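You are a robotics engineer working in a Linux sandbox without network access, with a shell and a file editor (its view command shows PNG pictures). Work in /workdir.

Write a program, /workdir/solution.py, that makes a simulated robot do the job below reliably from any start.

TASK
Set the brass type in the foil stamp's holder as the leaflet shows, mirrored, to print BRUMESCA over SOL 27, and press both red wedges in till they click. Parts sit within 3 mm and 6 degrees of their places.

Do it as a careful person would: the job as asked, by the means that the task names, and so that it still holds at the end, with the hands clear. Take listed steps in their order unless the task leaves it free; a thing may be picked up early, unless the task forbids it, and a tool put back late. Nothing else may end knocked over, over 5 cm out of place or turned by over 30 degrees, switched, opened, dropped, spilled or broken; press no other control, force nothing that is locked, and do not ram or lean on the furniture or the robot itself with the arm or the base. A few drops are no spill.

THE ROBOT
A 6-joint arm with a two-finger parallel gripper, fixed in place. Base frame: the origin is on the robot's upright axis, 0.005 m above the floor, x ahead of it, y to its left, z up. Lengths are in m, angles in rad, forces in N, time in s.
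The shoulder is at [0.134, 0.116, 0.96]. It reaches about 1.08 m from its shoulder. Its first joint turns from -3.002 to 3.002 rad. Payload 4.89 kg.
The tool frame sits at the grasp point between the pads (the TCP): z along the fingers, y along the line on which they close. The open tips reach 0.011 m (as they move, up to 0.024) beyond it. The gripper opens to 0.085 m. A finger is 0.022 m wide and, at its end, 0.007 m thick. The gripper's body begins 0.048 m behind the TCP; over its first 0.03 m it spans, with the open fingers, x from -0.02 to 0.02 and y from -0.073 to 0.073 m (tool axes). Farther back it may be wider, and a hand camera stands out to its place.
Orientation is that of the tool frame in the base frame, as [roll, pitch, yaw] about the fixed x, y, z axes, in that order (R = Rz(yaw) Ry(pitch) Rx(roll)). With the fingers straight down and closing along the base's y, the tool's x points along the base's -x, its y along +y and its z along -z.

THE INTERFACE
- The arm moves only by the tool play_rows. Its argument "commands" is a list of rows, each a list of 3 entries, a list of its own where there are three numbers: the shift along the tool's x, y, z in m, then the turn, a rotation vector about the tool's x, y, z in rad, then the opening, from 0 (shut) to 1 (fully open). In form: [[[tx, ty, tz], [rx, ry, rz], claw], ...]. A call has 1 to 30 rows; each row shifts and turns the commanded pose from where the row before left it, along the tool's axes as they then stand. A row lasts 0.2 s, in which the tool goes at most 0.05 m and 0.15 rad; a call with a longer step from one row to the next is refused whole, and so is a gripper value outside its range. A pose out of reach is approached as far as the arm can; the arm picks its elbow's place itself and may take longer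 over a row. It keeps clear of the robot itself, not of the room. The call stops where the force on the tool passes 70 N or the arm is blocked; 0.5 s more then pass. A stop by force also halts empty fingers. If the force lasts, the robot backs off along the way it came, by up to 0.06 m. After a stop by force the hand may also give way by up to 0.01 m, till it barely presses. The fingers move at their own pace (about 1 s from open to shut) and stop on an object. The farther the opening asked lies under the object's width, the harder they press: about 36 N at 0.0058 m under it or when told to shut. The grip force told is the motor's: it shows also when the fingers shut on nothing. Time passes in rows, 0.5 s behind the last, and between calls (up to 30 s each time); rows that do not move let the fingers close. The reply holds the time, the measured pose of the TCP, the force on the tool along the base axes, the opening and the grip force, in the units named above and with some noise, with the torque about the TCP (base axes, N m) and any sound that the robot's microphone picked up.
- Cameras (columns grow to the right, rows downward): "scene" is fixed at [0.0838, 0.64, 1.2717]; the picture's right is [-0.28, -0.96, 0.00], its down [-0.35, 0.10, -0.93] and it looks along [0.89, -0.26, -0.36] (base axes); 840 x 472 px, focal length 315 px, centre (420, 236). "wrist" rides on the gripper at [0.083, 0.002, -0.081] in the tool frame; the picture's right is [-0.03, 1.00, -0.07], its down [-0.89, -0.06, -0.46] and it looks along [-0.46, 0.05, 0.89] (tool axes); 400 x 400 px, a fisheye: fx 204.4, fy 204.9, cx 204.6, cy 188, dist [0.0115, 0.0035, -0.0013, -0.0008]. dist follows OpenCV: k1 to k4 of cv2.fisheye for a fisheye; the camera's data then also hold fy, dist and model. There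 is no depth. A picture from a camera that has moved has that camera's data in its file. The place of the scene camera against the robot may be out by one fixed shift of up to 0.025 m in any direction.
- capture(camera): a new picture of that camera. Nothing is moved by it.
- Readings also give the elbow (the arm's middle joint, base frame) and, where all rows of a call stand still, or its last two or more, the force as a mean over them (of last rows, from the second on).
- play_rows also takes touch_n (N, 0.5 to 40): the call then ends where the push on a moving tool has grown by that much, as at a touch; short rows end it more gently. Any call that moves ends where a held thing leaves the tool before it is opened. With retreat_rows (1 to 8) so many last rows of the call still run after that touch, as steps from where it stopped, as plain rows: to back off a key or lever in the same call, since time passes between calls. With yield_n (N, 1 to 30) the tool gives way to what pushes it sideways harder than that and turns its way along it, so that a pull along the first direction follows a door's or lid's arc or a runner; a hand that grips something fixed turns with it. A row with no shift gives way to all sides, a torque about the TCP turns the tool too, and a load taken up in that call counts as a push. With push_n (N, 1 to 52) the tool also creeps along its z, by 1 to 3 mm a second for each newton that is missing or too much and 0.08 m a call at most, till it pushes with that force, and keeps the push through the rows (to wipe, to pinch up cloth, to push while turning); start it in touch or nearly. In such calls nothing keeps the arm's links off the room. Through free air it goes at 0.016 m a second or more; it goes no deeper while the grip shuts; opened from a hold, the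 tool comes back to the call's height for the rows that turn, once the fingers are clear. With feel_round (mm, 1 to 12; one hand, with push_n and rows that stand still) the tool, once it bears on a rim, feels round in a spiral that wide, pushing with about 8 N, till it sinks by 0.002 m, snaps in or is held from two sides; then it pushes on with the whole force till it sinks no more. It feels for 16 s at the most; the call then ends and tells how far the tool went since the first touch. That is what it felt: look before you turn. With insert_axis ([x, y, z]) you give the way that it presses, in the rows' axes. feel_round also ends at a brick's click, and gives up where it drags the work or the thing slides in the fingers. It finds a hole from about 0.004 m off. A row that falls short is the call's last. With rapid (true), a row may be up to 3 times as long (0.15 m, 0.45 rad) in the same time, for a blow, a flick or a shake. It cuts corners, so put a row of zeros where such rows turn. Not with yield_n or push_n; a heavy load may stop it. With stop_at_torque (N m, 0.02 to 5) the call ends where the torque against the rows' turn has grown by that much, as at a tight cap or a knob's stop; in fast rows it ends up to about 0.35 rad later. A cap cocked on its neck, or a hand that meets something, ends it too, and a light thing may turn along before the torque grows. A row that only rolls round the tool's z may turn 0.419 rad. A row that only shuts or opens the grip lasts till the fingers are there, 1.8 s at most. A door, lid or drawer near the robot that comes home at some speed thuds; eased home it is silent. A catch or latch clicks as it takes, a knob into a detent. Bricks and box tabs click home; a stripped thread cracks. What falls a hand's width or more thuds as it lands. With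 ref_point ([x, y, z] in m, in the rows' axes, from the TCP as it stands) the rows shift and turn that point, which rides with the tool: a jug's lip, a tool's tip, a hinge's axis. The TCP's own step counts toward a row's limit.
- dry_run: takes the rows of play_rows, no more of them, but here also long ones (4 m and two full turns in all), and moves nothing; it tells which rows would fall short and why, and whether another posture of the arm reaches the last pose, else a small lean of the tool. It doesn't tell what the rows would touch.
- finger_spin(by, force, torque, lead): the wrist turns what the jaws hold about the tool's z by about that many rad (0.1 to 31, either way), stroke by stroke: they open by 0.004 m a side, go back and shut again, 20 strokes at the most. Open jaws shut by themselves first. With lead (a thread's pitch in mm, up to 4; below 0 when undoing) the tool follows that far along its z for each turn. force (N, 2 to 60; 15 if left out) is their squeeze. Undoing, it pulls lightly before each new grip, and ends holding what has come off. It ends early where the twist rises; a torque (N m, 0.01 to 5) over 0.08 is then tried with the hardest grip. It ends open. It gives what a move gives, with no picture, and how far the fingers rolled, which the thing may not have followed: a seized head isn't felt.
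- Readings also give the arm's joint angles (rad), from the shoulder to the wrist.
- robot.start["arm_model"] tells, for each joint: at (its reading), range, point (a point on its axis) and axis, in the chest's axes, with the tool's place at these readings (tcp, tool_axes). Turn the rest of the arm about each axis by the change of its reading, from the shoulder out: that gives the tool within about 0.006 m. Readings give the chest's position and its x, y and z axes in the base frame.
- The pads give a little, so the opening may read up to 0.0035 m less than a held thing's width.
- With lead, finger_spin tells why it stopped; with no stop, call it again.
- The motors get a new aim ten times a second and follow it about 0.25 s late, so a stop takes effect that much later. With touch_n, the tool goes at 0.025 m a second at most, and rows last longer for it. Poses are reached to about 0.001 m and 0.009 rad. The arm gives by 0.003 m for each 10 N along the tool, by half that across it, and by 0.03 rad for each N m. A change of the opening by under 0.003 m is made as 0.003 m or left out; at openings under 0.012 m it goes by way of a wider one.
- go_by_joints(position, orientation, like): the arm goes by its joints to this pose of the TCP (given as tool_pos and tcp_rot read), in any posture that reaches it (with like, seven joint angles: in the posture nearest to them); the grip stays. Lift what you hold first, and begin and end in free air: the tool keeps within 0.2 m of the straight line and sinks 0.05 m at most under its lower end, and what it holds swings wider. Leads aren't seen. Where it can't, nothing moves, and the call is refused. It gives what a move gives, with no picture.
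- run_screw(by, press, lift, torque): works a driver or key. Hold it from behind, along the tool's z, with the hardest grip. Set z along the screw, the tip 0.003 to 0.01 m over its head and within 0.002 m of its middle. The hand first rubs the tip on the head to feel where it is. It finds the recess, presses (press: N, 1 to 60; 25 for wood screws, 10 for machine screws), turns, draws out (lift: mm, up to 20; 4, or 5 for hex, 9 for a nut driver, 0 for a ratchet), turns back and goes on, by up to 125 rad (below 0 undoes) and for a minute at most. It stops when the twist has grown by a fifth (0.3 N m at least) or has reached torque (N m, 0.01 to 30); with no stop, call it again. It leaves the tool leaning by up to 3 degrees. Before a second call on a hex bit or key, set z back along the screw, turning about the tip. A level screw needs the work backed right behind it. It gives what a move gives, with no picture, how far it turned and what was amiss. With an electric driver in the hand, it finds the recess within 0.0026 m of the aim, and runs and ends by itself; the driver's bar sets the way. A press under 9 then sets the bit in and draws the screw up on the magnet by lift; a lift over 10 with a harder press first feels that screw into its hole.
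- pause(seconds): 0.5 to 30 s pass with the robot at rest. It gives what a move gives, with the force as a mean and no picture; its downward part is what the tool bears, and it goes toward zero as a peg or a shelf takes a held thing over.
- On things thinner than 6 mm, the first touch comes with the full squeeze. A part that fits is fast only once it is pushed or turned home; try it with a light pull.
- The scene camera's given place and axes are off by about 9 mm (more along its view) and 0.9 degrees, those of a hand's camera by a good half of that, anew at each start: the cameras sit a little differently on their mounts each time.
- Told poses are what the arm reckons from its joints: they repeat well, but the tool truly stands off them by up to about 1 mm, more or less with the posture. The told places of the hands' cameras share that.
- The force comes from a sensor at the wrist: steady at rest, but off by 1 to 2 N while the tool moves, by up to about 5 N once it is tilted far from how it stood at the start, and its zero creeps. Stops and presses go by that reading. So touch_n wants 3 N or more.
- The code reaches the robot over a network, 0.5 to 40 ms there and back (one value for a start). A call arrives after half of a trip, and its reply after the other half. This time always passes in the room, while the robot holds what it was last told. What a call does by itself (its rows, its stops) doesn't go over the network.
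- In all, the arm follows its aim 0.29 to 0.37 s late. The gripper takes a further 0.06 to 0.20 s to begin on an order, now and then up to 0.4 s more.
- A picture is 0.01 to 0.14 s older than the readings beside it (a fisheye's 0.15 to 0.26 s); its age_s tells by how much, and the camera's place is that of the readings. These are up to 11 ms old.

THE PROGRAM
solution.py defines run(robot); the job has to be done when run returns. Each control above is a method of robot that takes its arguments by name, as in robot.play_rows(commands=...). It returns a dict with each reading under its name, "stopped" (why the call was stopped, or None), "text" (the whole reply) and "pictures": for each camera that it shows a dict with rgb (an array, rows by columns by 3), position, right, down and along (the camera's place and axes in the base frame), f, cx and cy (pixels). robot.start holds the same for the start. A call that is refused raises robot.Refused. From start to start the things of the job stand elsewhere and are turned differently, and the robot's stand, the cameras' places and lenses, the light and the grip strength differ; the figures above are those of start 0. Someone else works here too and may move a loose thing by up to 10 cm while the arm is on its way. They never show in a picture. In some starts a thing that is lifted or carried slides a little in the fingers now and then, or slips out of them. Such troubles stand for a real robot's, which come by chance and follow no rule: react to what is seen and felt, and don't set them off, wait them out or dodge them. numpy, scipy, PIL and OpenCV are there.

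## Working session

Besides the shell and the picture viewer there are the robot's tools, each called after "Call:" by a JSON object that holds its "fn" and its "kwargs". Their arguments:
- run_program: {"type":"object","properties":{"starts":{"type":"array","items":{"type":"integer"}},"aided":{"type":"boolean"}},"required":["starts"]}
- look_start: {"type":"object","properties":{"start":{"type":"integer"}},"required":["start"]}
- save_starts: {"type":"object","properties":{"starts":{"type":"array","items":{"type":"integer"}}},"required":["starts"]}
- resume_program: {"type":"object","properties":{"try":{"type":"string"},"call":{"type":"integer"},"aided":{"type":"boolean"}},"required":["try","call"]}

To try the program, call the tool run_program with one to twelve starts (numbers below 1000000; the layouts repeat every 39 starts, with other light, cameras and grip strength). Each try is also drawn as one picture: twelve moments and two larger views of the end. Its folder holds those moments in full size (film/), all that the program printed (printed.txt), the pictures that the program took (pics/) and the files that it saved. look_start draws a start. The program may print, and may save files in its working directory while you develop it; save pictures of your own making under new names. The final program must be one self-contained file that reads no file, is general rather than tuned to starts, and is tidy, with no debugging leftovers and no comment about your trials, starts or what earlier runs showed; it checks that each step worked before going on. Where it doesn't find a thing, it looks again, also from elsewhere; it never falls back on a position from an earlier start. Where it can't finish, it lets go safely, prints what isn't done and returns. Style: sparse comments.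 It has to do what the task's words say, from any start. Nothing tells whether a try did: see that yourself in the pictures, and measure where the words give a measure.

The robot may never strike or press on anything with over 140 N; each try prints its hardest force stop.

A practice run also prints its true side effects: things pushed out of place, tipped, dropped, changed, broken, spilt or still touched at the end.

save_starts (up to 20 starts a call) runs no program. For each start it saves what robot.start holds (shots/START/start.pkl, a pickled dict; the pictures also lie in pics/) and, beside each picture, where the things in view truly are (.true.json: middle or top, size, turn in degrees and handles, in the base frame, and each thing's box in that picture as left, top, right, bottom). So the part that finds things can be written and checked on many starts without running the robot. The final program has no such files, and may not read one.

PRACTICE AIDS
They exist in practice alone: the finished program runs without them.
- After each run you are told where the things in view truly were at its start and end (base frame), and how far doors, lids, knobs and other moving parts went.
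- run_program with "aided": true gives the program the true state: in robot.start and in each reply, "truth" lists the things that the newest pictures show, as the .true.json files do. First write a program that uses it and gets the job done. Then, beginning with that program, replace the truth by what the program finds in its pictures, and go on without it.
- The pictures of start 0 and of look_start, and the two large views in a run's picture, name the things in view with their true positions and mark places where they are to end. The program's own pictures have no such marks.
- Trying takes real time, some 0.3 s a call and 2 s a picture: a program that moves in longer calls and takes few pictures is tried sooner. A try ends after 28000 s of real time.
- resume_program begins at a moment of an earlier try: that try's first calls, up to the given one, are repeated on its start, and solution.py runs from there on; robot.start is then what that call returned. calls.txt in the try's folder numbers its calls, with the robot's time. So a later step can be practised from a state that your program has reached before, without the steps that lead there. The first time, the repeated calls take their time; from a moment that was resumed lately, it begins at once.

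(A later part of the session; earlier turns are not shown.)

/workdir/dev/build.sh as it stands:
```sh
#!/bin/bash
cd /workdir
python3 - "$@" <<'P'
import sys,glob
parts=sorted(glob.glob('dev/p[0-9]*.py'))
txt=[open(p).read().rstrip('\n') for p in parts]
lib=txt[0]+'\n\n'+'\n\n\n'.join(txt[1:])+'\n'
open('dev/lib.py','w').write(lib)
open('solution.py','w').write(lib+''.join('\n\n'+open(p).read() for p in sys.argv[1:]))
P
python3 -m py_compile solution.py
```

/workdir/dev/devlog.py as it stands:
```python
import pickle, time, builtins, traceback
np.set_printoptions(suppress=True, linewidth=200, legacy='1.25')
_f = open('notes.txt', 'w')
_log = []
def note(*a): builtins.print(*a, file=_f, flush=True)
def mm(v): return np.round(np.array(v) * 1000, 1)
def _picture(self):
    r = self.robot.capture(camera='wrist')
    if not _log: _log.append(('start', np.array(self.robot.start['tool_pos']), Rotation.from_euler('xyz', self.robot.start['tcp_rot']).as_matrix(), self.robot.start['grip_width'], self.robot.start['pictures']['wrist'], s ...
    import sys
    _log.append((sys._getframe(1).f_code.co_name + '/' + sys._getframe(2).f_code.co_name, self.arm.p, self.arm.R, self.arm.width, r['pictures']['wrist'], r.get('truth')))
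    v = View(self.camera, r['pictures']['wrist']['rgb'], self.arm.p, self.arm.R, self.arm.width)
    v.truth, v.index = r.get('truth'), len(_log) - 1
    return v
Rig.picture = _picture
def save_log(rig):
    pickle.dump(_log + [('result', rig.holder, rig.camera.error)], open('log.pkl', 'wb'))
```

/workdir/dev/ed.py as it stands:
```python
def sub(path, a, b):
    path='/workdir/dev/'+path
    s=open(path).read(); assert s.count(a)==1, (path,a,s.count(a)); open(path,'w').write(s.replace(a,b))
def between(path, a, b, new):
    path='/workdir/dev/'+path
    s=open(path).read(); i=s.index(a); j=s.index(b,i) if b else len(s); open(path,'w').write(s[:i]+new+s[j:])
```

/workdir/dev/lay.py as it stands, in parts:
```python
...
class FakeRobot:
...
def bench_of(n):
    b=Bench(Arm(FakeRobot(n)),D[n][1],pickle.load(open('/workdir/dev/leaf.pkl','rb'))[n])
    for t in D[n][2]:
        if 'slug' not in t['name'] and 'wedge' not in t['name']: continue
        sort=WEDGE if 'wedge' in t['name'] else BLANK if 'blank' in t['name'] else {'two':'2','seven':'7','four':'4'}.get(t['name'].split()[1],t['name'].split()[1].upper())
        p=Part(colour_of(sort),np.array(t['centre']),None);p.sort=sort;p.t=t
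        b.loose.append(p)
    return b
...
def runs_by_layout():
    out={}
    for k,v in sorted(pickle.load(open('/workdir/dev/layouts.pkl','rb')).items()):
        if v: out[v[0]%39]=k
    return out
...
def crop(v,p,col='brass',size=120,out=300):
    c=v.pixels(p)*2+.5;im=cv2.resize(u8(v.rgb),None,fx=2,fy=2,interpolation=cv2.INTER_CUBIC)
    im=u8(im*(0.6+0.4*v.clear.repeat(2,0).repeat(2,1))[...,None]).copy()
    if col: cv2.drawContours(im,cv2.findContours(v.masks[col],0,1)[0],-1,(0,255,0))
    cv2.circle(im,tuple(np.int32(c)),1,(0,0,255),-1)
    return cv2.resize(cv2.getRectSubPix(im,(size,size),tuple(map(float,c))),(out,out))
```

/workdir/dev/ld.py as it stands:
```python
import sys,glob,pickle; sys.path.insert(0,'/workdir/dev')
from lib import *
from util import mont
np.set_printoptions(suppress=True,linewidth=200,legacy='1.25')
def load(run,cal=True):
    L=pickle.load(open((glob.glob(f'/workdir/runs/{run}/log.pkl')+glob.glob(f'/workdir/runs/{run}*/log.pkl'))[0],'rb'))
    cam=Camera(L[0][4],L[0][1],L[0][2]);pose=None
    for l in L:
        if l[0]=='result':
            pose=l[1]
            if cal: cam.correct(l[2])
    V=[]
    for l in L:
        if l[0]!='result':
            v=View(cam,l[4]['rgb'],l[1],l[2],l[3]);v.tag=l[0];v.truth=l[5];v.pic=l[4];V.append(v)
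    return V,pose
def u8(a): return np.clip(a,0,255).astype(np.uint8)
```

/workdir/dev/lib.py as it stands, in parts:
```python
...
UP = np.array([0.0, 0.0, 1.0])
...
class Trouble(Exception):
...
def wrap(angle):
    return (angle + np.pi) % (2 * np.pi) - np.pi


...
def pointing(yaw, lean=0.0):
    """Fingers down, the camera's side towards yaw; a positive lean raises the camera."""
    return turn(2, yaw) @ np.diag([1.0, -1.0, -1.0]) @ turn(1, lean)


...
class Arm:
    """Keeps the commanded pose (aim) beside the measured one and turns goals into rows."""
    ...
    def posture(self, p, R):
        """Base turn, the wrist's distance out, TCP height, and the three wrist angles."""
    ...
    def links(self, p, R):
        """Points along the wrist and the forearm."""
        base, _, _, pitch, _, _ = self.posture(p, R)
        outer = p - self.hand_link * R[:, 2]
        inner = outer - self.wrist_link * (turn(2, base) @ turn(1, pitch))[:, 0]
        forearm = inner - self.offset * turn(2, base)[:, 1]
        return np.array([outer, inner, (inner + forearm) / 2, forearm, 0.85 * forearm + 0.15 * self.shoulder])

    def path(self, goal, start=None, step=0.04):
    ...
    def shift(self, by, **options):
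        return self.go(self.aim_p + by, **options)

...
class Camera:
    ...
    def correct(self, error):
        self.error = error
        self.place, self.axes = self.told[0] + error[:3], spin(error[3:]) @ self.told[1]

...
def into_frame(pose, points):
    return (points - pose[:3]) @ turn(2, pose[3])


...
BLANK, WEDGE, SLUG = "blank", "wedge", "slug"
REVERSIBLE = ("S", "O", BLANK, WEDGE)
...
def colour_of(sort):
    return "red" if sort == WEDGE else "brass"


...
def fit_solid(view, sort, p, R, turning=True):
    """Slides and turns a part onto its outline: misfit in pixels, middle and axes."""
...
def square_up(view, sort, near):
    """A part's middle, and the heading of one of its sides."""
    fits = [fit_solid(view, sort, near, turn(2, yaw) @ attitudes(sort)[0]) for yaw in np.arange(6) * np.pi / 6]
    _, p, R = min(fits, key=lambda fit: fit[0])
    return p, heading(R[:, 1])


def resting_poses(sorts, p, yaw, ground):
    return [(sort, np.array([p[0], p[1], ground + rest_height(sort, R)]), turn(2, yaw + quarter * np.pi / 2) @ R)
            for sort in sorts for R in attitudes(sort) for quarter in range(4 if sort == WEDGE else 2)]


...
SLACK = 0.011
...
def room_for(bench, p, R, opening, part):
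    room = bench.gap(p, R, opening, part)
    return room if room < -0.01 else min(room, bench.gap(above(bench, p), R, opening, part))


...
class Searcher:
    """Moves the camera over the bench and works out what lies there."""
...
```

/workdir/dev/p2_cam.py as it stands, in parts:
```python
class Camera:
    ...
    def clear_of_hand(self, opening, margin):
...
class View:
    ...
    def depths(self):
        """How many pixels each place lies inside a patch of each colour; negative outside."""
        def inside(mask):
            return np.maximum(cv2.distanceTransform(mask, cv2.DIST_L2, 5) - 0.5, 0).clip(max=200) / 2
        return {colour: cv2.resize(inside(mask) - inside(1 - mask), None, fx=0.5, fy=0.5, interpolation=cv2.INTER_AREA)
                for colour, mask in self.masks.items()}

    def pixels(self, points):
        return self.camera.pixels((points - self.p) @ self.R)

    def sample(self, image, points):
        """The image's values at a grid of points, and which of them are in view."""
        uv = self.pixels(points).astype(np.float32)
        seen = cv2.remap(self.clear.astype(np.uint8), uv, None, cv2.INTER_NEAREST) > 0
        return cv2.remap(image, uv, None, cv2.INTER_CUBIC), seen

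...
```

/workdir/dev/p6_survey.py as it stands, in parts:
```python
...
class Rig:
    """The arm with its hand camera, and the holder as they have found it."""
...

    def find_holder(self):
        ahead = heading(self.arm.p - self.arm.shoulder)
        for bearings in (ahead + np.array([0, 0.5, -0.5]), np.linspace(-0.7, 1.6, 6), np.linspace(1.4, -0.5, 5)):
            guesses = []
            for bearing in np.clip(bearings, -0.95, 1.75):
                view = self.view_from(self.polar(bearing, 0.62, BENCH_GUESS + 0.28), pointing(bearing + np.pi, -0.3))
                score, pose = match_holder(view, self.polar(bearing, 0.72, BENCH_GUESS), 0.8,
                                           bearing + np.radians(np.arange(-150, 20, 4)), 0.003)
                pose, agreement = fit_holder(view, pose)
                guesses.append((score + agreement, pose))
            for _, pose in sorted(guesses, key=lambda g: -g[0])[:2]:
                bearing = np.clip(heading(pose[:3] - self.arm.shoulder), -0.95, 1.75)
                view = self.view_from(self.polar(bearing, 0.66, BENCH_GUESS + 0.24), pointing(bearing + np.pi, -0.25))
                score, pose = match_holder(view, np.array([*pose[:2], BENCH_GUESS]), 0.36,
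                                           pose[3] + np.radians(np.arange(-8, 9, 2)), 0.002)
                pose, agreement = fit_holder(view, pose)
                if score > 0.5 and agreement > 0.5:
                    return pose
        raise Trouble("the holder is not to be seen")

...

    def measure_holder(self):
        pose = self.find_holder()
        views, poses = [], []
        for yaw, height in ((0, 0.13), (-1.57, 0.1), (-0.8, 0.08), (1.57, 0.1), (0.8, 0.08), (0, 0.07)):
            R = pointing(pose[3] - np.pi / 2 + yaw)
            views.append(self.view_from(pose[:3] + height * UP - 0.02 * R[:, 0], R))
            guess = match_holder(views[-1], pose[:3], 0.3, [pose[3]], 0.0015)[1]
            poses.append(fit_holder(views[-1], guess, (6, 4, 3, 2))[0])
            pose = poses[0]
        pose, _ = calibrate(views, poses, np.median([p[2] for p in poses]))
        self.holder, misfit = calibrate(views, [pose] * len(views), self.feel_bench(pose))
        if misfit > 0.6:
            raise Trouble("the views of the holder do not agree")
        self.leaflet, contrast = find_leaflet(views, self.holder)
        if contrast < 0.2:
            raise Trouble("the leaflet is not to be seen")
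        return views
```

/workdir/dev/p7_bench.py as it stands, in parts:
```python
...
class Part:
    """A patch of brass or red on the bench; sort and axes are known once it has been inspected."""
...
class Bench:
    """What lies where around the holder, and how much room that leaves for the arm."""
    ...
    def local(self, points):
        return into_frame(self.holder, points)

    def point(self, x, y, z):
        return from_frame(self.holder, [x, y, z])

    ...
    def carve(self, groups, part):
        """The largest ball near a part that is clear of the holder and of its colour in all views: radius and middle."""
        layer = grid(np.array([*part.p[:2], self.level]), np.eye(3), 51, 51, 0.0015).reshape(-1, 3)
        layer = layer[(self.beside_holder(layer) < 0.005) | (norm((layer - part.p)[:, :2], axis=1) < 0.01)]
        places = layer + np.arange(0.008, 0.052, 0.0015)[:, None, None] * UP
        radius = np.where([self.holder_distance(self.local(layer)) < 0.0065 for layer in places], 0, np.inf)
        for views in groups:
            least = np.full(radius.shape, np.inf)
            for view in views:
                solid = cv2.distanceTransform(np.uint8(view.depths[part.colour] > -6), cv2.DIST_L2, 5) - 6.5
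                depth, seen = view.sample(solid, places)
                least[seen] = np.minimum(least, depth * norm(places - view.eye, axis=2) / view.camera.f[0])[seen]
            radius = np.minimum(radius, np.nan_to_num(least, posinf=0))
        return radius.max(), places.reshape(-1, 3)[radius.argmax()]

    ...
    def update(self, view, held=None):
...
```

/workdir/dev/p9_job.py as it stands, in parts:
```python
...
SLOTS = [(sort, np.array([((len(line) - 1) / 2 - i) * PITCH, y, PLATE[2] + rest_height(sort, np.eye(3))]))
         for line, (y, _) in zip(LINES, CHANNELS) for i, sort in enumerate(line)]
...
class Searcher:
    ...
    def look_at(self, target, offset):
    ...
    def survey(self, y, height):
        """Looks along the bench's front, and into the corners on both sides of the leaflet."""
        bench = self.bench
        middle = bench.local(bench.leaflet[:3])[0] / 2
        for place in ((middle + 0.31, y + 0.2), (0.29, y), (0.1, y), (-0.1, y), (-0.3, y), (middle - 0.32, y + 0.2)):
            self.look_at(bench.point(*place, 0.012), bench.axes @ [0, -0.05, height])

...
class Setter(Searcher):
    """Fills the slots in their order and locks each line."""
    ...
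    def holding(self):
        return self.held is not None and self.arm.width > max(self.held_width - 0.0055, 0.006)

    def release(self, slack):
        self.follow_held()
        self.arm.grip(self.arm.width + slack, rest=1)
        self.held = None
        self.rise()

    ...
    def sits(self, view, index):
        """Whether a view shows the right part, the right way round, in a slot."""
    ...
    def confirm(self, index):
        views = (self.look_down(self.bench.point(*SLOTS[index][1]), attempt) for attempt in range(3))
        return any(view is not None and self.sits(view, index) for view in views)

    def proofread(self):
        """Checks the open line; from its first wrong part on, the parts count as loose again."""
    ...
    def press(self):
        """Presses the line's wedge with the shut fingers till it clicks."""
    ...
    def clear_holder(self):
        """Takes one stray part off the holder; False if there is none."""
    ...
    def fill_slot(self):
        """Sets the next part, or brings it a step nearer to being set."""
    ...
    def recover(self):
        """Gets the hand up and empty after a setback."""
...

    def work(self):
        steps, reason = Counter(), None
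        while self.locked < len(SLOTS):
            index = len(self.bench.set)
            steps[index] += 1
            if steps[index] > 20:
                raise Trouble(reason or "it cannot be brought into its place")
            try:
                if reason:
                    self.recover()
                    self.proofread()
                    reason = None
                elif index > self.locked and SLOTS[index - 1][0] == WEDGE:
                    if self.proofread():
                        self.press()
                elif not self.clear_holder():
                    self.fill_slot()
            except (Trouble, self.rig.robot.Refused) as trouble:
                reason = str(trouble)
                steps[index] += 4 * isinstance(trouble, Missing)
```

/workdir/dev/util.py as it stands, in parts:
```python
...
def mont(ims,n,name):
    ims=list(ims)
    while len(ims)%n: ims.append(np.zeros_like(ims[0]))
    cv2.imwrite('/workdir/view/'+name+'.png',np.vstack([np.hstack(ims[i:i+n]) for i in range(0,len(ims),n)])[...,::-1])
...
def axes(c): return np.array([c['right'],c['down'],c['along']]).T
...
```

View /workdir/view/a.png

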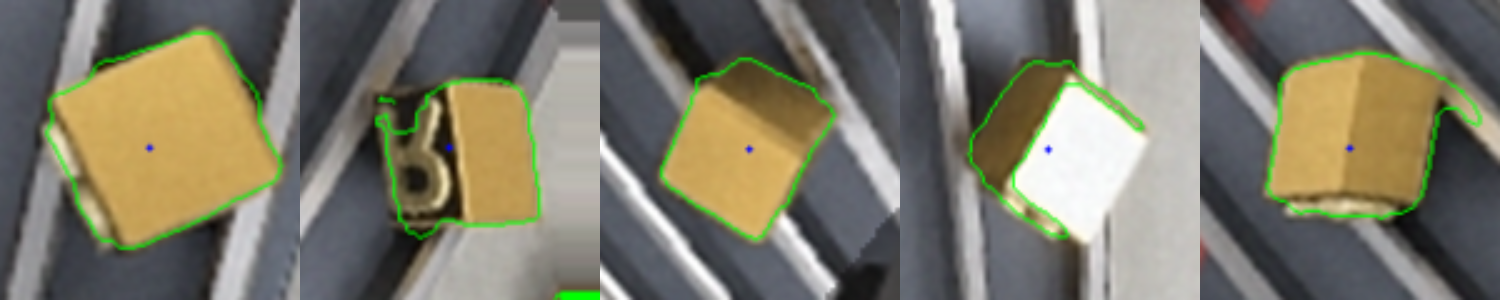

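```bash
cd /workdir && ./py - <<'E'
from ed import *
sub('p7_bench.py','''                solid = cv2.distanceTransform(np.uint8(view.depths[part.colour] > -6), cv2.DIST_L2, 5) - 6.5
                depth, seen = view.sample(solid, places)
''','''                depth, seen = view.sample(view.solid(part.colour), places)
''')
sub('p2_cam.py','''    def pixels(self, points):
        return self.camera.pixels((points''','''    def solid(self, colour):
        """Like depths, with notches and glare counted in."""
        glare = np.uint8((self.grey > 238) & (self.depths[colour] > -20))
        grown = (self.depths[colour] > -6) | (cv2.distanceTransform(1 - glare, cv2.DIST_L2, 5) < 6.5)
        return cv2.distanceTransform(np.uint8(grown), cv2.DIST_L2, 5) - 6.5

    def pixels(self, points):
        return self.camera.pixels((points''')
between('p9_job.py','    def work(self):',None,'''    def work(self):
        steps, reason, unsettled = Counter(), "it cannot be brought into its place", False
        while self.locked < len(SLOTS):
            index = len(self.bench.set)
            steps[index] += 1
            if steps[index] > 24:
                raise Trouble(reason)
            try:
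                if unsettled:
                    self.recover()
                    self.proofread()
                    unsettled = False
                elif index > self.locked and SLOTS[index - 1][0] == WEDGE:
                    if self.proofread():
                        self.press()
                elif not self.clear_holder():
                    self.fill_slot()
            except (Trouble, self.rig.robot.Refused) as trouble:
                reason, unsettled = str(trouble), True
                print(f"{SLOTS[min(index, len(SLOTS) - 1)][0]}: {reason}")
                steps[index] += 4 * isinstance(trouble, Missing)

    def final_check(self):
        """Reads both locked lines once more."""
        view = self.look_at(self.bench.point(0, 0, 0.02), 0.14 * UP)
        wrong = [sort for index, (sort, _) in enumerate(SLOTS)
                 if sort != WEDGE and not (view is not None and self.sits(view, index) or self.confirm(index))]
        if wrong:
            raise Trouble(f"{', '.join(wrong)} cannot be read in the locked lines")

    def put_down(self):
        """Empties the hand on a free spot or, failing that, on whatever is under it."""
        try:
            self.recover()
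        except (Trouble, self.rig.robot.Refused):
            if self.holding():
                self.arm.shift((self.bench.level + 0.02 - self.arm.p[2]) * UP, step=0.002, touch_n=4)
                self.release(SLACK)


def run(robot):
    rig, setter = Rig(robot), None
    try:
        views = rig.locate()
        setter = Setter(rig)
        for view in views:
            setter.bench.update(view)
        setter.survey(-0.02, 0.21)
        setter.work()
        setter.final_check()
        print("Both lines are set and locked.")
    except (Trouble, robot.Refused) as trouble:
        done, locked = (len(setter.bench.set), setter.locked) if setter else (0, 0)
        print(f"Not done: {trouble}.")
        print("Still to set:", ", ".join(sort for sort, _ in SLOTS[done:]) or "nothing")
        print("Wedges still to press:", sum(sort == WEDGE for sort, _ in SLOTS[locked:]))
        if setter:
            setter.put_down()
    rig.arm.shift(0.08 * UP, rest=1)
''')
between('p6_survey.py','    def measure_holder(self):','        views, poses = [], []','''    def locate(self):
        """Finds the holder and the leaflet and calibrates the camera on them; returns the views taken."""
        for swivel in (0, 0.3, -0.3):
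            try:
                return self.measure(self.find_holder(swivel / 2), swivel)
            except Trouble as trouble:
                print(trouble)
        raise Trouble("the holder and the leaflet could not be located")

    def measure(self, pose, swivel):
''')
sub('p6_survey.py','pointing(pose[3] - np.pi / 2 + yaw)','pointing(pose[3] - np.pi / 2 + np.clip(yaw + swivel, -1.57, 1.57))')
sub('p6_survey.py','def find_holder(self):','def find_holder(self, swivel):')
sub('p6_survey.py','np.clip(bearings, -0.95, 1.75)','np.clip(bearings + swivel, -0.95, 1.75)')
E
cat > dev/exp2.py <<'E'
def wrapm(cls, name, after=None, before=None):
    f = getattr(cls, name)
    def g(self, *a, **k):
        if before: before(self, *a, **k)
        r = 'EXC'
        try:
            r = f(self, *a, **k)
            return r
        finally:
            if after: after(self, r, *a, **k)
    setattr(cls, name, g)
_G = {}
wrapm(Rig, '__init__', lambda self, r, robot: _G.update(rig=self))
wrapm(Setter, '__init__', lambda self, r, rig: (_G.update(s=self), note('holder', rig.holder.round(4), rig.camera.error.round(4), mm(self.bench.local(rig.leaflet[:3])))))
def near_truth(p):
    return [t for t in _log[-1][5] or [] if norm((np.array(t['centre']) - p)[:2]) < 0.012]
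def n_inspect(self, r, part):
    note('  inspect #%d' % (len(_log) - 1), part.sort, 'ASKEW' * part.askew, mm(self.bench.local(part.p)), None if part.R is None else part.R[2].round(1) + 0, [(t['name'], mm(part.p - t['centre']).tolist(), t['tilt']) for t in near_truth(part.p)], len(self.bench.loose))
wrapm(Searcher, 'inspect', n_inspect)
wrapm(Bench, 'carve', lambda self, r, g, part: note('    carve #%d' % (len(_log) - 1), part.colour, mm(r[0]), mm(self.local(r[1])), [len(x) for x in g]))
wrapm(Searcher, 'survey', lambda self, r, *a: note('  SURVEY #%d' % (len(_log) - 1), a, len(self.bench.loose)))
wrapm(Setter, 'fill_slot', None, lambda self: note('==', len(self.bench.set), SLOTS[len(self.bench.set)][0], self.arm.reply['time_s']))
def n_take(self, r, part, g):
    note('  take', np.round(self.arm.posture(g.p, g.R), 2), 'ROUGH' * bool(g.rough), 'skew', round(g.skew, 2), 'w', mm(g.width), mm(self.arm.width), 'room', mm(room_for(self.bench, g.p, g.R, g.opening, part)), 'grip', self.arm.reply['grip_force'])
wrapm(Setter, 'take', n_take)
def b_insert(self, place): _G['seat'] = []
wrapm(Arm, 'reach', lambda self, r, *a, **k: k.get('step') == 0.0016 and _G['seat'].append(_G['s'].bench.local(self.p + self.R @ _G['s'].hold[0])))
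wrapm(Setter, 'insert', lambda self, r, place: note('  insert #%d' % (len(_log) - 1), 'seat', [mm(s - place).tolist() for s in _G['seat']], 'RETRY' * (len(_G['seat']) > 1)), b_insert)
def n_track(self, r, view, part, **k):
    if r is None or norm(r - part.p) > 0.001: note('    track #%d' % view.index, None if r is None else mm((r - part.p) @ self.bench.axes))
wrapm(Setter, 'track', n_track)
wrapm(Setter, 'sits', lambda self, r, view, i: r or note('  sits #%d' % view.index, i, 'NO '))
wrapm(Setter, 'press', lambda self, r: note('  PRESS', self.arm.clicks, self.locked))
def short(reply): return '%s f%s w%s %s' % (reply['time_s'], reply['force'], reply['grip_width'], (reply['stopped'] or '')[:70])
def print(*a):
    builtins.print(*a)
    s = _G.get('s')
    note('  SAYS #%d' % (len(_log) - 1), *a, *((mm(s.bench.local(s.arm.p)), short(s.arm.reply)) if s else ()))
def n_play(self, r, poses, **o):
    if self.reply.get('heard'): note('  HEARD', self.reply['heard'], o, self.reply['time_s'])
wrapm(Arm, 'play', n_play)
_run = run
def run(robot):
    t0 = time.process_time()
    try:
        _run(robot)
        rig = _G['rig']
        note('END', rig.arm.reply['time_s'], len(_log), round(time.process_time() - t0))
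    except Exception:
        note('CRASH', traceback.format_exc())
    finally:
        save_log(_G['rig'])
E
sed -i "s/('result', rig.holder, rig.camera.error)/('result', rig.holder, rig.camera.error, rig.leaflet)/" dev/devlog.py
cat > dev/sum.sh <<'E'
#!/bin/bash
cd /workdir/runs
n=${1:-$(ls | tail -1 | cut -c1-3)}
for d in ${n}_*; do echo "## $d $(tail -1 $d/notes.txt | cut -c1-150) $(grep -c 'Both lines' $d/notes.txt)"; grep -E "SAYS|CRASH|Error|RETRY|NO |ASKEW|ROUGH|carve|HEARD|SURVEY|inspect #[0-9]+ None" $d/notes.txt | grep -v "HEARD snap {'push\|(-0.02, 0.21)\|Both lines" | cut -c1-${3:-150} | (head -${2:-12}; cat >/dev/null); done
E
dev/build.sh dev/devlog.py dev/exp2.py; ./py - <<'E'
from lay import *
LF=pickle.load(open('/workdir/dev/leaf.pkl','rb'))
for n,last,nset in ((2,85,9),(3,72,3),(9,27,0)):
    V,pose=load(f'012_start{n}');b=Bench(Arm(FakeRobot(n)),pose,LF[n])
    T=V[last].truth
    for s,pl in SLOTS:
        if any(norm(b.local(np.array(t['centre']))-pl)<0.003 for t in T):
            p=Part(colour_of(s),b.point(*pl),None);p.sort,p.R=s,b.axes;b.set.append(p)
    W=V[last-4:last+1];c=W[0].eye*[1,1,0]+(b.level+.012)*UP
    for col in ('brass','red'):
        r,p=b.carve([W[:1],W[1:3],W[3:]],Part(col,c,None));print('   ',col,round(r,4),b.local(p).round(3),end='')
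    print()
# calibration views as a first map
for n,r in sorted(runs_by_layout().items()):
    V,pose=load(r);b=Bench(Arm(FakeRobot(n)),pose,LF[n]);W=[v for v in V[1:14] if v.opening>0.08][-6:]
    for v in W: v.clear=v.camera.clear_of_hand(v.opening,0.007);b.update(v)
    T=[p.p for p in bench_of(n).loose]
    print(n,len(b.loose),sum(min(norm((t-p.p)[:2]) for t in T)>0.008 for p in b.loose),end=' | ')
E
```

```text
    brass 0.0 [-0.021  0.021  0.014]    red 0.0 [-0.048 -0.031  0.008]
    brass 0.0016 [0.059 0.031 0.044]    red 0.0098 [ 0.069 -0.004  0.024]
    brass 0.0103 [-0.013  0.028  0.03 ]    red -0.0042 [-0.05  -0.013  0.027]
0 10 2 | 1 11 0 | 2 14 0 | 3 14 0 | 4 7 0 | 5 16 2 | 6 10 2 | 7 14 1 | 8 14 1 | 9 13 1 | 10 18 4 | 11 10 0 | 12 10 0 | 13 14 2 | 14 11 1 | 15 10 1 | 16 12 0 | 17 15 3 | 18 11 1 | 
```

```bash
cd /workdir && ./py - <<'E'
from ed import *
sub('p6_survey.py','''        for swivel in (0, 0.3, -0.3):
''','''        for swivel in (0, 0.3, -0.3):
            self.camera.correct(np.zeros(6))
''')
E
dev/build.sh dev/devlog.py dev/exp2.py
cat > dev/fin.py <<'E'
from ld import *
import os
NAMES={'two':'2','seven':'7','four':'4'}
def sort_of(t): return WEDGE if 'wedge' in t['name'] else BLANK if 'blank' in t['name'] else NAMES.get(t['name'].split()[1],t['name'].split()[1].upper())
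for d in sorted(glob.glob(f'/workdir/runs/{sys.argv[1]}_*')):
    L=pickle.load(open(d+'/log.pkl','rb'));pose=L[-1][1];T=L[-2][5] or [];worst=[0,0];miss=[]
    for s,pl in SLOTS:
        c=[(norm(into_frame(pose,np.array(t['centre']))-pl),t) for t in T if sort_of(t)==s]
        e,t=min(c,key=lambda x:x[0],default=(1,None))
        if e>0.003: miss.append(s);continue
        a=abs(wrap(np.radians(t['yaw'])-pose[3]));a=np.degrees(min(a,np.pi-a) if s in REVERSIBLE else a)
        worst=[max(worst[0],e),max(worst[1],a,t['tilt'])]
    print(os.path.basename(d),'worst %.1f mm %.1f deg'%(worst[0]*1000,worst[1]),'MISSING %s'%miss if miss else 'all in')
E
```

```text
(no output)
```

Call:
{"fn": "run_program", "kwargs": {"starts": [9,5,18,16], "aided": true}}

```text
start 9: the program ran to its end; ended at 785 s after 533 calls; force stops 0; side effects: none; picture: runs/015_start9/film.png
truly, at the start (base frame, m): letter b slug middle [0.58, 0.474, 0.75], turned 4.0 degrees; letter r slug middle [0.111, 0.575, 0.75], turned 24.0 degrees; letter u slug middle [0.479, 0.485, 0.75], turned 114.0 degrees; letter m slug middle [0.17, 0.732, 0.75], turned -8.0 degrees; letter e slug middle [0.614, 0.441, 0.75], turned 166.0 degrees; letter s slug middle [0.518, 0.386, 0.75], turned 91.0 degrees; letter c slug middle [0.273, 0.614, 0.75], turned 69.0 degrees; letter a slug middle [0.514, 0.444, 0.75], turned 104.0 degrees; letter s slug middle [0.796, 0.417, 0.75], turned 127.0 degrees; letter o slug middle [0.491, 0.662, 0.75], turned 83.0 degrees; letter l slug middle [0.443, 0.448, 0.75], turned -19.0 degrees; blank slug middle [0.368, 0.522, 0.747], turned -15.0 degrees; figure two slug middle [0.69, 0.404, 0.75], turned 105.0 degrees; figure seven slug middle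 [0.656, 0.436, 0.75], turned -97.0 degrees; locking wedge middle [0.359, 0.444, 0.746], turned 46.0 degrees; letter p slug middle [0.26, 0.528, 0.75], turned 74.0 degrees
truly, at the end (base frame, m): letter b slug middle [0.567, 0.582, 0.762], turned -7.0 degrees; letter r slug middle [0.551, 0.584, 0.762], turned -7.0 degrees; letter u slug middle [0.536, 0.586, 0.762], turned -7.0 degrees; letter m slug middle [0.519, 0.588, 0.762], turned -7.0 degrees; letter e slug middle [0.634, 0.438, 0.746], turned -10.0 degrees; letter s slug middle [0.518, 0.386, 0.75], turned 91.0 degrees; letter c slug middle [0.273, 0.614, 0.75], turned 69.0 degrees; letter a slug middle [0.514, 0.444, 0.75], turned 104.0 degrees; letter s slug middle [0.796, 0.417, 0.75], turned 127.0 degrees; letter o slug middle [0.491, 0.662, 0.75], turned 83.0 degrees; letter l slug middle [0.443, 0.448, 0.75], turned -19.0 degrees; blank slug middle [0.368, 0.522, 0.747], turned -15.0 degrees; figure two slug middle [0.69, 0.404, 0.75], turned 105.0 degrees; figure seven slug middle [0.657, 0.436, 0.75], turned -100.0 degrees; locking wedge middle [0.359, 0.444, 0.746], turned 46.0 degrees; yellow plug middle [0.895, 0.485, 0.745], turned -7.0 degrees
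E: it did not lift
E: it is not to be seen
E: the arm was stopped on its way
E: it is not to be seen
E: it is not to be seen
E: it is not to be seen
Not done: it is not to be seen.
Still to set: E, S, C, A, wedge, S, O, L, blank, 2, 7, wedge
Wedges still to press: 2

start 5: the program ran to its end; ended at 792 s after 431 calls; force stops 0; side effects: none; picture: runs/015_start5/film.png
truly, at the start (base frame, m): letter b slug middle [0.271, 0.432, 0.757], turned 145.0 degrees; letter r slug middle [0.51, 0.47, 0.757], turned -81.0 degrees; letter u slug middle [0.447, 0.388, 0.757], turned 29.0 degrees; letter m slug middle [0.66, 0.475, 0.757], turned 86.0 degrees; letter e slug middle [0.596, 0.512, 0.757], turned 83.0 degrees; letter s slug middle [0.264, 0.607, 0.757], turned 4.0 degrees; letter c slug middle [0.572, 0.465, 0.757], turned 82.0 degrees; letter a slug middle [0.663, 0.696, 0.757], turned 168.0 degrees; letter s slug middle [0.194, 0.621, 0.757], turned 168.0 degrees; letter o slug middle [0.463, 0.435, 0.757], turned -163.0 degrees; letter l slug middle [0.155, 0.702, 0.757], turned -71.0 degrees; blank slug middle [0.172, 0.509, 0.755], turned 146.0 degrees; figure two slug middle [0.38, 0.393, 0.757], turned 174.0 degrees; figure seven slug middle [0.728, 0.411, 0.757], turned -85.0 degrees; locking wedge middle [0.718, 0.492, 0.754], turned 76.0 degrees; locking wedge middle [0.452, 0.478, 0.754], turned 122.0 degrees
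truly, at the end (base frame, m): letter b slug middle [0.527, 0.586, 0.769], turned -10.0 degrees; letter r slug middle [0.511, 0.589, 0.769], turned -10.0 degrees; letter u slug middle [0.495, 0.592, 0.769], turned -9.0 degrees; letter m slug middle [0.479, 0.595, 0.769], turned -9.0 degrees; letter e slug middle [0.462, 0.598, 0.769], turned -10.0 degrees; letter s slug middle [0.502, 0.535, 0.769], turned 171.0 degrees; letter c slug middle [0.43, 0.603, 0.769], turned -9.0 degrees; letter a slug middle [0.415, 0.605, 0.769], turned -9.0 degrees; letter s slug middle [0.446, 0.6, 0.769], turned -9.0 degrees; letter o slug middle [0.486, 0.538, 0.769], turned -9.0 degrees; letter l slug middle [0.47, 0.541, 0.769], turned -9.0 degrees; blank slug middle [0.454, 0.544, 0.767], turned 171.0 degrees; figure two slug middle [0.438, 0.547, 0.769], turned -9.0 degrees; figure seven slug middle [0.423, 0.55, 0.769], turned -9.0 degrees; locking wedge middle [0.405, 0.552, 0.768], turned 170.0 degrees; locking wedge middle [0.399, 0.608, 0.768], turned -9.0 degrees
wedge: it is no longer where it was seen
wedge: the arm was stopped on its way
Both lines are set and locked.

start 18: the program ran to its end; ended at 951 s after 539 calls; force stops 0; side effects: none; picture: runs/015_start18/film.png
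truly, at the start (base frame, m): letter b slug middle [0.434, 0.604, 0.752], turned 28.0 degrees; letter r slug middle [0.122, 0.589, 0.752], turned 92.0 degrees; letter u slug middle [0.239, 0.569, 0.752], turned -46.0 degrees; letter m slug middle [0.594, 0.68, 0.752], turned 58.0 degrees; letter e slug middle [0.756, 0.794, 0.752], turned -114.0 degrees; letter s slug middle [0.51, 0.601, 0.752], turned 105.0 degrees; letter c slug middle [0.56, 0.6, 0.752], turned 43.0 degrees; letter a slug middle [0.03, 0.77, 0.752], turned 128.0 degrees; letter s slug middle [0.01, 0.646, 0.752], turned 162.0 degrees; letter o slug middle [0.34, 0.747, 0.752], turned -3.0 degrees; letter l slug middle [0.401, 0.547, 0.752], turned 41.0 degrees; blank slug middle [0.707, 0.725, 0.749], turned 36.0 degrees; figure two slug middle [0.309, 0.522, 0.752], turned -161.0 degrees; figure seven slug middle [0.228, 0.75, 0.752], turned -138.0 degrees; locking wedge middle [0.531, 0.819, 0.748], turned -132.0 degrees; locking wedge middle [0.24, 0.493, 0.748], turned -79.0 degrees
truly, at the end (base frame, m): letter b slug middle [0.45, 0.706, 0.764], turned 2.0 degrees; letter r slug middle [0.434, 0.706, 0.764], turned 2.0 degrees; letter u slug middle [0.418, 0.706, 0.764], turned 2.0 degrees; letter m slug middle [0.401, 0.704, 0.764], turned 2.0 degrees; letter e slug middle [0.385, 0.704, 0.764], turned 2.0 degrees; letter s slug middle [0.369, 0.704, 0.764], turned -178.0 degrees; letter c slug middle [0.352, 0.703, 0.764], turned 2.0 degrees; letter a slug middle [0.335, 0.703, 0.764], turned 2.0 degrees; letter s slug middle [0.01, 0.646, 0.752], turned 162.0 degrees; letter o slug middle [0.34, 0.747, 0.752], turned -3.0 degrees; letter l slug middle [0.401, 0.547, 0.752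], turned 41.0 degrees; figure two slug middle [0.309, 0.522, 0.752], turned -161.0 degrees; figure seven slug middle [0.228, 0.75, 0.752], turned -138.0 degrees; locking wedge middle [0.562, 0.682, 0.748], turned -134.0 degrees; locking wedge middle [0.212, 0.554, 0.75], turned -86.0 degrees; figure four slug middle [0.588, 0.747, 0.752], turned -146.0 degrees
wedge: it did not lift
wedge: the arm was stopped on its way
wedge: it did not lift
Not done: it did not lift.
Still to set: wedge, S, O, L, blank, 2, 7, wedge
Wedges still to press: 2

start 16: the program ran to its end; ended at 65 s after 36 calls; force stops 0; side effects: none; picture: runs/015_start16/film.png
truly, at the start (base frame, m): letter b slug middle [0.781, 0.672, 0.756], turned -121.0 degrees; letter r slug middle [0.582, 0.424, 0.756], turned -49.0 degrees; letter u slug middle [0.442, 0.455, 0.756], turned 102.0 degrees; letter m slug middle [0.633, 0.377, 0.756], turned -60.0 degrees; letter e slug middle [0.497, 0.603, 0.756], turned 168.0 degrees; letter s slug middle [0.421, 0.413, 0.756], turned 109.0 degrees; letter c slug middle [0.52, 0.447, 0.756], turned 109.0 degrees; letter a slug middle [0.312, 0.501, 0.756], turned 53.0 degrees; letter s slug middle [0.74, 0.455, 0.756], turned -2.0 degrees; letter o slug middle [0.25, 0.56, 0.756], turned -117.0 degrees; letter l slug middle [0.546, 0.389, 0.756], turned -2.0 degrees; blank slug middle [0.558, 0.595, 0.753], turned 116.0 degrees; figure two slug middle [0.274, 0.406, 0.756], turned 43.0 degrees; figure seven slug middle [0.685, 0.584, 0.756], turned 98.0 degrees; locking wedge middle [0.197, 0.474, 0.752], turned 163.0 degrees; locking wedge middle [0.208, 0.615, 0.752], turned 76.0 degrees
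truly, at the end (base frame, m): letter b slug middle [0.781, 0.672, 0.756], turned -121.0 degrees; letter r slug middle [0.582, 0.424, 0.756], turned -49.0 degrees; letter u slug middle [0.442, 0.455, 0.756], turned 102.0 degrees; letter m slug middle [0.633, 0.377, 0.756], turned -60.0 degrees; letter e slug middle [0.497, 0.603, 0.756], turned 168.0 degrees; letter s slug middle [0.421, 0.413, 0.756], turned 109.0 degrees; letter c slug middle [0.52, 0.447, 0.756], turned 109.0 degrees; letter a slug middle [0.312, 0.501, 0.756], turned 53.0 degrees; letter s slug middle [0.74, 0.455, 0.756], turned -2.0 degrees; letter o slug middle [0.25, 0.56, 0.756], turned -117.0 degrees; letter l slug middle [0.546, 0.389, 0.756], turned -2.0 degrees; blank slug middle [0.558, 0.595, 0.753], turned 116.0 degrees; figure two slug middle [0.274, 0.406, 0.756], turned 43.0 degrees; figure seven slug middle [0.685, 0.584, 0.756], turned 98.0 degrees; locking wedge middle [0.197, 0.474, 0.752], turned 163.0 degrees; locking wedge middle [0.208, 0.615, 0.752], turned 76.0 degrees
B: there is no free way for the arm
B: there is no free way for the arm
B: there is no free way for the arm
B: there is no free way for the arm
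B: there is no free way for the arm
B: there is no free way for the arm
B: there is no free way for the arm
B: there is no free way for the arm
B: there is no free way for the arm
B: there is no free way for the arm
B: there is no free way for the arm
B: there is no free way for the arm
Not done: there is no free way for the arm.
Still to set: B, R, U, M, E, S, C, A, wedge, S, O, L, blank, 2, 7, wedge
Wedges still to press: 2
```

```bash
cd /workdir && dev/sum.sh 015 16; ./py dev/fin.py 015
```

```text
## 015_start16 END 65.5 17 12 0
  inspect #16 None  [338.8 167.2  12. ] None [('letter b slug', [1.7, 0.3, 0.7], 0)] 17
  SAYS #16 B: there is no free way for the arm [-344.5   56.1  148.2] 59.8 f[0.0, 0.2, 0.0] w0.04 
  inspect #16 None  [338.8 167.2  12. ] None [('letter b slug', [1.7, 0.3, 0.7], 0)] 17
  SAYS #16 B: there is no free way for the arm [-344.5   56.1  148.2] 59.8 f[0.0, 0.2, 0.0] w0.04 
  inspect #16 None  [338.8 167.2  12. ] None [('letter b slug', [1.7, 0.3, 0.7], 0)] 17
  SAYS #16 B: there is no free way for the arm [-344.5   56.1  148.2] 59.8 f[0.0, 0.2, 0.0] w0.04 
  inspect #16 None  [338.8 167.2  12. ] None [('letter b slug', [1.7, 0.3, 0.7], 0)] 17
  SAYS #16 B: there is no free way for the arm [-344.5   56.1  148.2] 59.8 f[0.0, 0.2, 0.0] w0.04 
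  inspect #16 None  [338.8 167.2  12. ] None [('letter b slug', [1.7, 0.3, 0.7], 0)] 17
  SAYS #16 B: there is no free way for the arm [-344.5   56.1  148.2] 59.8 f[0.0, 0.2, 0.0] w0.04 
  inspect #16 None  [338.8 167.2  12. ] None [('letter b slug', [1.7, 0.3, 0.7], 0)] 17
  SAYS #16 B: there is no free way for the arm [-344.5   56.1  148.2] 59.8 f[0.0, 0.2, 0.0] w0.04 
  inspect #16 None  [338.8 167.2  12. ] None [('letter b slug', [1.7, 0.3, 0.7], 0)] 17
  SAYS #16 B: there is no free way for the arm [-344.5   56.1  148.2] 59.8 f[0.0, 0.2, 0.0] w0.04 
  inspect #16 None  [338.8 167.2  12. ] None [('letter b slug', [1.7, 0.3, 0.7], 0)] 17
  SAYS #16 B: there is no free way for the arm [-344.5   56.1  148.2] 59.8 f[0.0, 0.2, 0.0] w0.04 
## 015_start18 END 950.6 160 57 0
  SAYS #85 wedge: it did not lift [178.4  -0.7  85. ] 525.9 f[0.4, 0.5, -0.3] w0.008 stopped in row 4: the held thing left the tool; the commanded pos
  SAYS #96 wedge: the arm was stopped on its way [32.4 27.1 84.8] 587.9 f[0.0, 0.5, -0.6] w0.0132 stopped in row 6: the held thing left the tool; the 
  SAYS #102 wedge: it did not lift [-153.5 -167.6   84.4] 615.5 f[2.7, -0.6, -0.5] w0.0132 stopped in row 4: the held thing left the tool; the command
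  SAYS #159 Not done: it did not lift. [175.5  -1.   84.7] 949.3 f[0.1, 0.8, 0.0] w0.0307 
  SAYS #159 Still to set: wedge, S, O, L, blank, 2, 7, wedge [175.5  -1.   84.7] 949.3 f[0.1, 0.8, 0.0] w0.0307 
  SAYS #159 Wedges still to press: 2 [175.5  -1.   84.7] 949.3 f[0.1, 0.8, 0.0] w0.0307 
## 015_start5 END 792.2 124 47 1
  take [ 0.45  0.73  0.77 -0.13  1.1  -1.72] ROUGH skew 0.58 w 16.0 15.9 room 2.6 grip 33.6
  SAYS #62 wedge: it is no longer where it was seen [ -26.6 -107.1   85.3] 380.6 f[0.1, -0.2, -0.8] w0.0308 
  inspect #94 None  [ 292.3 -114.3   12. ] None [('figure seven slug', [0.0, 0.8, 0.8], 0)] 3
  SURVEY #100 (0.04, 0.19) 4
  SAYS #108 wedge: the arm was stopped on its way [158.1  -4.6  85. ] 685.9 f[-0.3, 0.1, 0.2] w0.0132 stopped in row 16: the held thing left the tool;
## 015_start9 END 785.2 243 82 0
  SAYS #34 E: it did not lift [ 133.  -106.4   84.9] 187.9 f[1.0, 1.0, 0.5] w0.0123 stopped in row 4: the held thing left the tool; the commanded pose
  inspect #43 None  [ 145.8 -107.6   12. ] None [('letter e slug', [-2.8, 0.5, 3.8], 90)] 14
  SURVEY #52 (0.04, 0.19) 14
  inspect #59 None  [ 146.5 -109.3   12. ] None [('letter e slug', [-2.3, -1.2, 3.8], 90)] 14
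  SURVEY #65 (-0.06, 0.18) 14
  inspect #72 None  [ 146.7 -107.4   12. ] None [('letter e slug', [-1.9, 0.6, 3.8], 90)] 14
  inspect #75 None  [  33.4 -138.3   12. ] None [] 14
  SURVEY #81 (-0.12, 0.22) 14
  inspect #88 None  [ 146.4 -108.9   12. ] None [('letter e slug', [-2.4, -0.8, 3.8], 90)] 14
  SAYS #101 E: it is not to be seen [-257.8   36.3   67.2] 377.6 f[1.0, 0.1, 0.1] w0.0403 
  SURVEY #108 (0.04, 0.19) 14
  SURVEY #114 (-0.06, 0.18) 14
  inspect #121 None  [ 145.9 -107.7   12. ] None [('letter e slug', [-2.7, 0.5, 3.8], 90)] 14
  SURVEY #125 (-0.12, 0.22) 14
  SAYS #125 E: the arm was stopped on its way [-373.1 -205.1  145. ] 452.2 f[0.6, 0.9, 0.7] w0.0403 
  SURVEY #132 (0.04, 0.19) 14
015_start16 worst 0.0 mm 0.0 deg MISSING ['B', 'R', 'U', 'M', 'E', 'S', 'C', 'A', 'wedge', 'S', 'O', 'L', 'blank', '2', '7', 'wedge']
015_start18 worst 1.5 mm 0.1 deg MISSING ['wedge', 'S', 'O', 'L', 'blank', '2', '7', 'wedge']
015_start5 worst 2.1 mm 0.9 deg all in
015_start9 worst 1.4 mm 0.2 deg MISSING ['E', 'S', 'C', 'A', 'wedge', 'S', 'O', 'L', 'blank', '2', '7', 'wedge']
```

```bash
cd /workdir && grep -A200 "== 8 wedge" runs/015_start18/notes.txt | grep -v "^==" | cut -c1-140 | head -34; ./py - <<'E'
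from lay import *
V,pose=load('015_start9');ims=[]
t=[t for t in V[43].truth if t['name']=='letter e slug'][0];c=np.array(t['centre'])
for i in range(36,44):
    v=V[i];print(i,v.tag,into_frame(pose,v.eye).round(2),end=' ')
    ims.append(crop(v,c,out=240))
    if i==36: p,yaw=square_up(v,BLANK,np.array([*c[:2],pose[2]+.009]));poses=resting_poses([BLANK,SLUG],p,yaw,pose[2])
    print(np.round([fit_solid(v,*q)[0] for q in poses],2))
mont(ims,4,'a')
E
```

```text
  inspect #54 wedge  [150.3 137.    6.9] [-1.   0.   0.1] [('locking wedge', [0.5, -0.2, -1.1], 84)] 10
    track #55 [-1.2  0.5  0. ]
  take [ 0.82  0.81  0.77 -0.05  0.3   1.4 ]  skew -0.2 w 21.0 21.3 room 3.1 grip 39.1
  inspect #59 wedge  [177.3   0.5   6.9] [-1.   0.   0.1] [('locking wedge', [-1.0, -0.8, -1.1], 84)] 10
  take [ 0.78  0.74  0.77 -0.    0.   -0.15]  skew 0.0 w 20.0 20.0 room 8.9 grip 39.7
  inspect #64 wedge  [177.8   1.5   6.9] [-1.   0.   0.1] [('locking wedge', [-0.5, 0.2, -1.1], 84)] 10
  take [ 0.78  0.74  0.77 -0.    0.   -0.15]  skew 0.0 w 20.0 20.0 room 8.9 grip 39.5
  inspect #69 wedge  [177.8   0.3   6.9] [-1.   0.   0.1] [('locking wedge', [-0.5, -0.0, -1.1], 84)] 10
  take [ 0.78  0.74  0.77 -0.    0.   -0.15]  skew 0.0 w 20.0 20.0 room 8.9 grip 39.3
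  inspect #74 wedge  [177.7   0.6   6.9] [-1.   0.   0.1] [('locking wedge', [-0.6, 0.3, -1.1], 84)] 10
  take [ 0.78  0.74  0.77 -0.    0.   -0.15]  skew 0.0 w 20.0 20.0 room 8.9 grip 40.2
  inspect #79 wedge  [177.   -0.    6.9] [-1.   0.   0.1] [('locking wedge', [-0.3, -0.3, -1.1], 84)] 10
    track #80 [1.1 0.2 0. ]
  take [ 0.78  0.74  0.77 -0.    0.   -0.15]  skew 0.0 w 20.0 20.0 room 8.9 grip 40.4
  inspect #84 wedge  [177.1   0.4   6.9] [-1.   0.   0.1] [('locking wedge', [-0.2, 0.1, -1.1], 84)] 10
    track #85 [ 1.4 -0.6  0. ]
  take [ 0.78  0.74  0.77 -0.    0.   -0.15]  skew 0.0 w 20.0 8.0 room 8.9 grip 0.0
  SAYS #85 wedge: it did not lift [178.4  -0.7  85. ] 525.9 f[0.4, 0.5, -0.3] w0.008 stopped in row 4: the held thing left the tool; the com
  inspect #90 wedge  [216.1   9.9   6.9] [-1.   0.   0.1] [('locking wedge', [-0.5, -0.1, -1.1], 84)] 10
  take [ 0.94  0.67  0.77 -0.8  -0.68  2.59]  skew 0.0 w 20.0 20.0 room 2.9 grip 39.8
  inspect #95 wedge  [177.7  -0.8  10.5] [0. 0. 1.] [('locking wedge', [0.4, -1.1, 0.5], 0)] 10
  take [ 0.78  0.74  0.78 -0.    0.    1.27]  skew 0.0 w 20.0 20.0 room 13.4 grip 39.3
  insert #96 seat [] 
  SAYS #96 wedge: the arm was stopped on its way [32.4 27.1 84.8] 587.9 f[0.0, 0.5, -0.6] w0.0132 stopped in row 6: the held thing left the 
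  inspect #101 wedge  [-151.6 -179.2    6.9] [-1.   0.   0.1] [('locking wedge', [0.1, -0.2, -1.1], 84)] 9
    track #102 [-0.1 -1.2  0. ]
  take [ 1.13  0.55  0.77  0.48 -0.33 -2.59]  skew 0.0 w 20.0 13.2 room 4.3 grip 1.1
  SAYS #102 wedge: it did not lift [-153.5 -167.6   84.4] 615.5 f[2.7, -0.6, -0.5] w0.0132 stopped in row 4: the held thing left the tool; t
  inspect #107 wedge  [140.6  12.6   6.9] [-1.   0.   0.1] [('locking wedge', [-0.1, 0.1, -1.1], 84)] 10
  take [ 0.82  0.73  0.77 -0.    0.    0.05]  skew 0.0 w 20.0 20.0 room 4.0 grip 40.5
  inspect #112 wedge  [176.5   0.4   6.9] [-1.   0.   0.1] [('locking wedge', [0.2, 0.1, -1.1], 84)] 10
  take [ 0.78  0.74  0.77 -0.    0.    0.07]  skew 0.0 w 20.0 20.0 room 8.9 grip 39.6
  inspect #117 wedge  [177.2  -0.4   6.9] [-1.   0.   0.1] [('locking wedge', [-0.1, 0.3, -1.1], 84)] 10
  take [ 0.78  0.74  0.77 -0.    0.    0.07]  skew 0.0 w 20.0 20.0 room 8.9 grip 39.9
36 look/look_at [0.04 0.03 0.16] [0.94 0.91 0.76 0.68 0.93 0.97 1.22 1.31 0.9  0.67 0.92 1.25]
37 look/look_at [ 0.15 -0.11  0.16] [1.43 0.81 1.31 0.81 1.33 1.21 1.29 0.9  1.35 0.63 1.75 1.4 ]
38 look/look_at [ 0.14 -0.23  0.16] [1.03 1.   1.01 0.85 0.86 0.99 0.93 1.55 1.02 0.65 0.72 1.59]
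39 look/look_at [0.15 0.01 0.16] [0.93 1.06 0.92 0.84 0.82 1.05 0.97 1.6  1.08 0.6  0.62 1.65]
40 look/look_at [ 0.2  -0.19  0.16] [1.13 1.07 0.86 0.83 0.92 0.99 0.94 1.44 1.16 0.75 1.03 1.45]
41 look/look_at [ 0.03 -0.1   0.16] [1.22 0.64 0.88 0.63 1.21 0.78 0.98 0.58 1.18 0.53 1.07 1.3 ]
42 look/look_at [ 0.26 -0.11  0.16] [1.13 0.58 1.01 0.62 1.07 0.91 1.23 0.73 1.12 0.74 1.36 1.2 ]
43 look/look_at [ 0.06 -0.16  0.16] [1.09 0.9  0.79 0.74 1.04 0.83 0.83 1.15 1.23 0.7  0.9  1.45]
```

View /workdir/view/a.png

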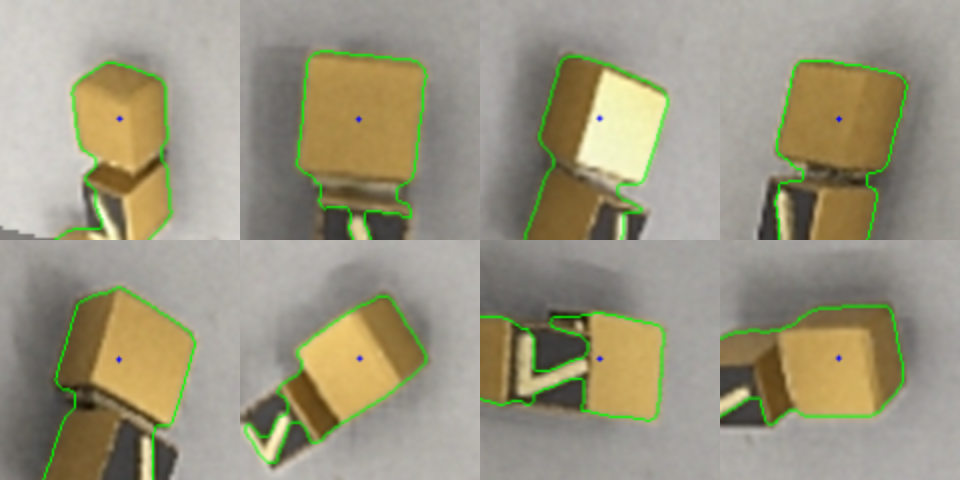

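```bash
cd /workdir && ./py - <<'E'
from lay import *
V,pose=load('015_start9');L=pickle.load(open('runs/015_start9/log.pkl','rb'))
class R_: pass
rig=R_();rig.arm=a=Arm(FakeRobot(9));rig.holder=pose;rig.leaflet=L[-1][3];rig.camera=V[0].camera
s=Searcher(rig);b=s.bench
a.aim_p,a.aim_R=V[125].p,V[125].R
s.look=lambda p,R:print('goal',b.local(p).round(3),a.posture(p,R).round(2),a.links(p,R).round(2).tolist())
s.look_at(b.point(-.3,-.12,.012),b.axes@[0,-.05,.22])
def r(v):
    _,out,_,pitch,_,_=a.posture(v.p,v.R);rise=v.p[2]-a.hand_link*v.R[2,2]+a.wrist_link*np.sin(pitch)-a.shoulder[2];return round(np.hypot(out,rise),3),round(out,3),round(rise,3)
print(sorted(r(v) for v in V)[:4], r(V[126]))
m=a.robot.start['arm_model'];P=np.array(m['point']);print(P.round(3).tolist(),m['at'])
print(sorted(r(v) for k in glob.glob('runs/014*') for v in load(k[5:])[0])[:5])
E
```

```text
goal [-0.373 -0.201  0.145] [ 1.13  0.29  0.88 -0.    0.    2.33] [[0.1, 0.41, 1.12], [0.06, 0.32, 1.12], [0.12, 0.29, 1.12], [0.18, 0.26, 1.12], [0.16, 0.22, 1.1]]
[(0.337, 0.313, 0.124), (0.363, 0.323, 0.164), (0.365, 0.325, 0.167), (0.365, 0.326, 0.164)] (0.616, 0.609, 0.087)
[[0.06, 0.0, 0.0], [-0.03, 0.105, 0.0], [-0.03, 0.105, 0.0], [0.046, -0.003, 0.425], [0.326, 0.238, 0.296], [0.244, 0.335, 0.296], [0.32, 0.4, 0.196]] [0.71017, -0.0295, 0.0, 1.93644, 1.9066, 1.5708, 0.70895]
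[(0.445, 0.343, 0.283), (0.457, 0.362, 0.279), (0.481, 0.364, 0.314), (0.481, 0.448, 0.173), (0.484, 0.406, 0.264)]
```

```bash
cd /workdir && grep -B2 -A2 "452\.[0-9]" runs/015_start9/calls.txt | cut -c1-260
```

```text
294 449.7 s play_rows
295 449.7 s capture
296 452.2 s play_rows
297 455.7 s play_rows
298 455.7 s capture
```

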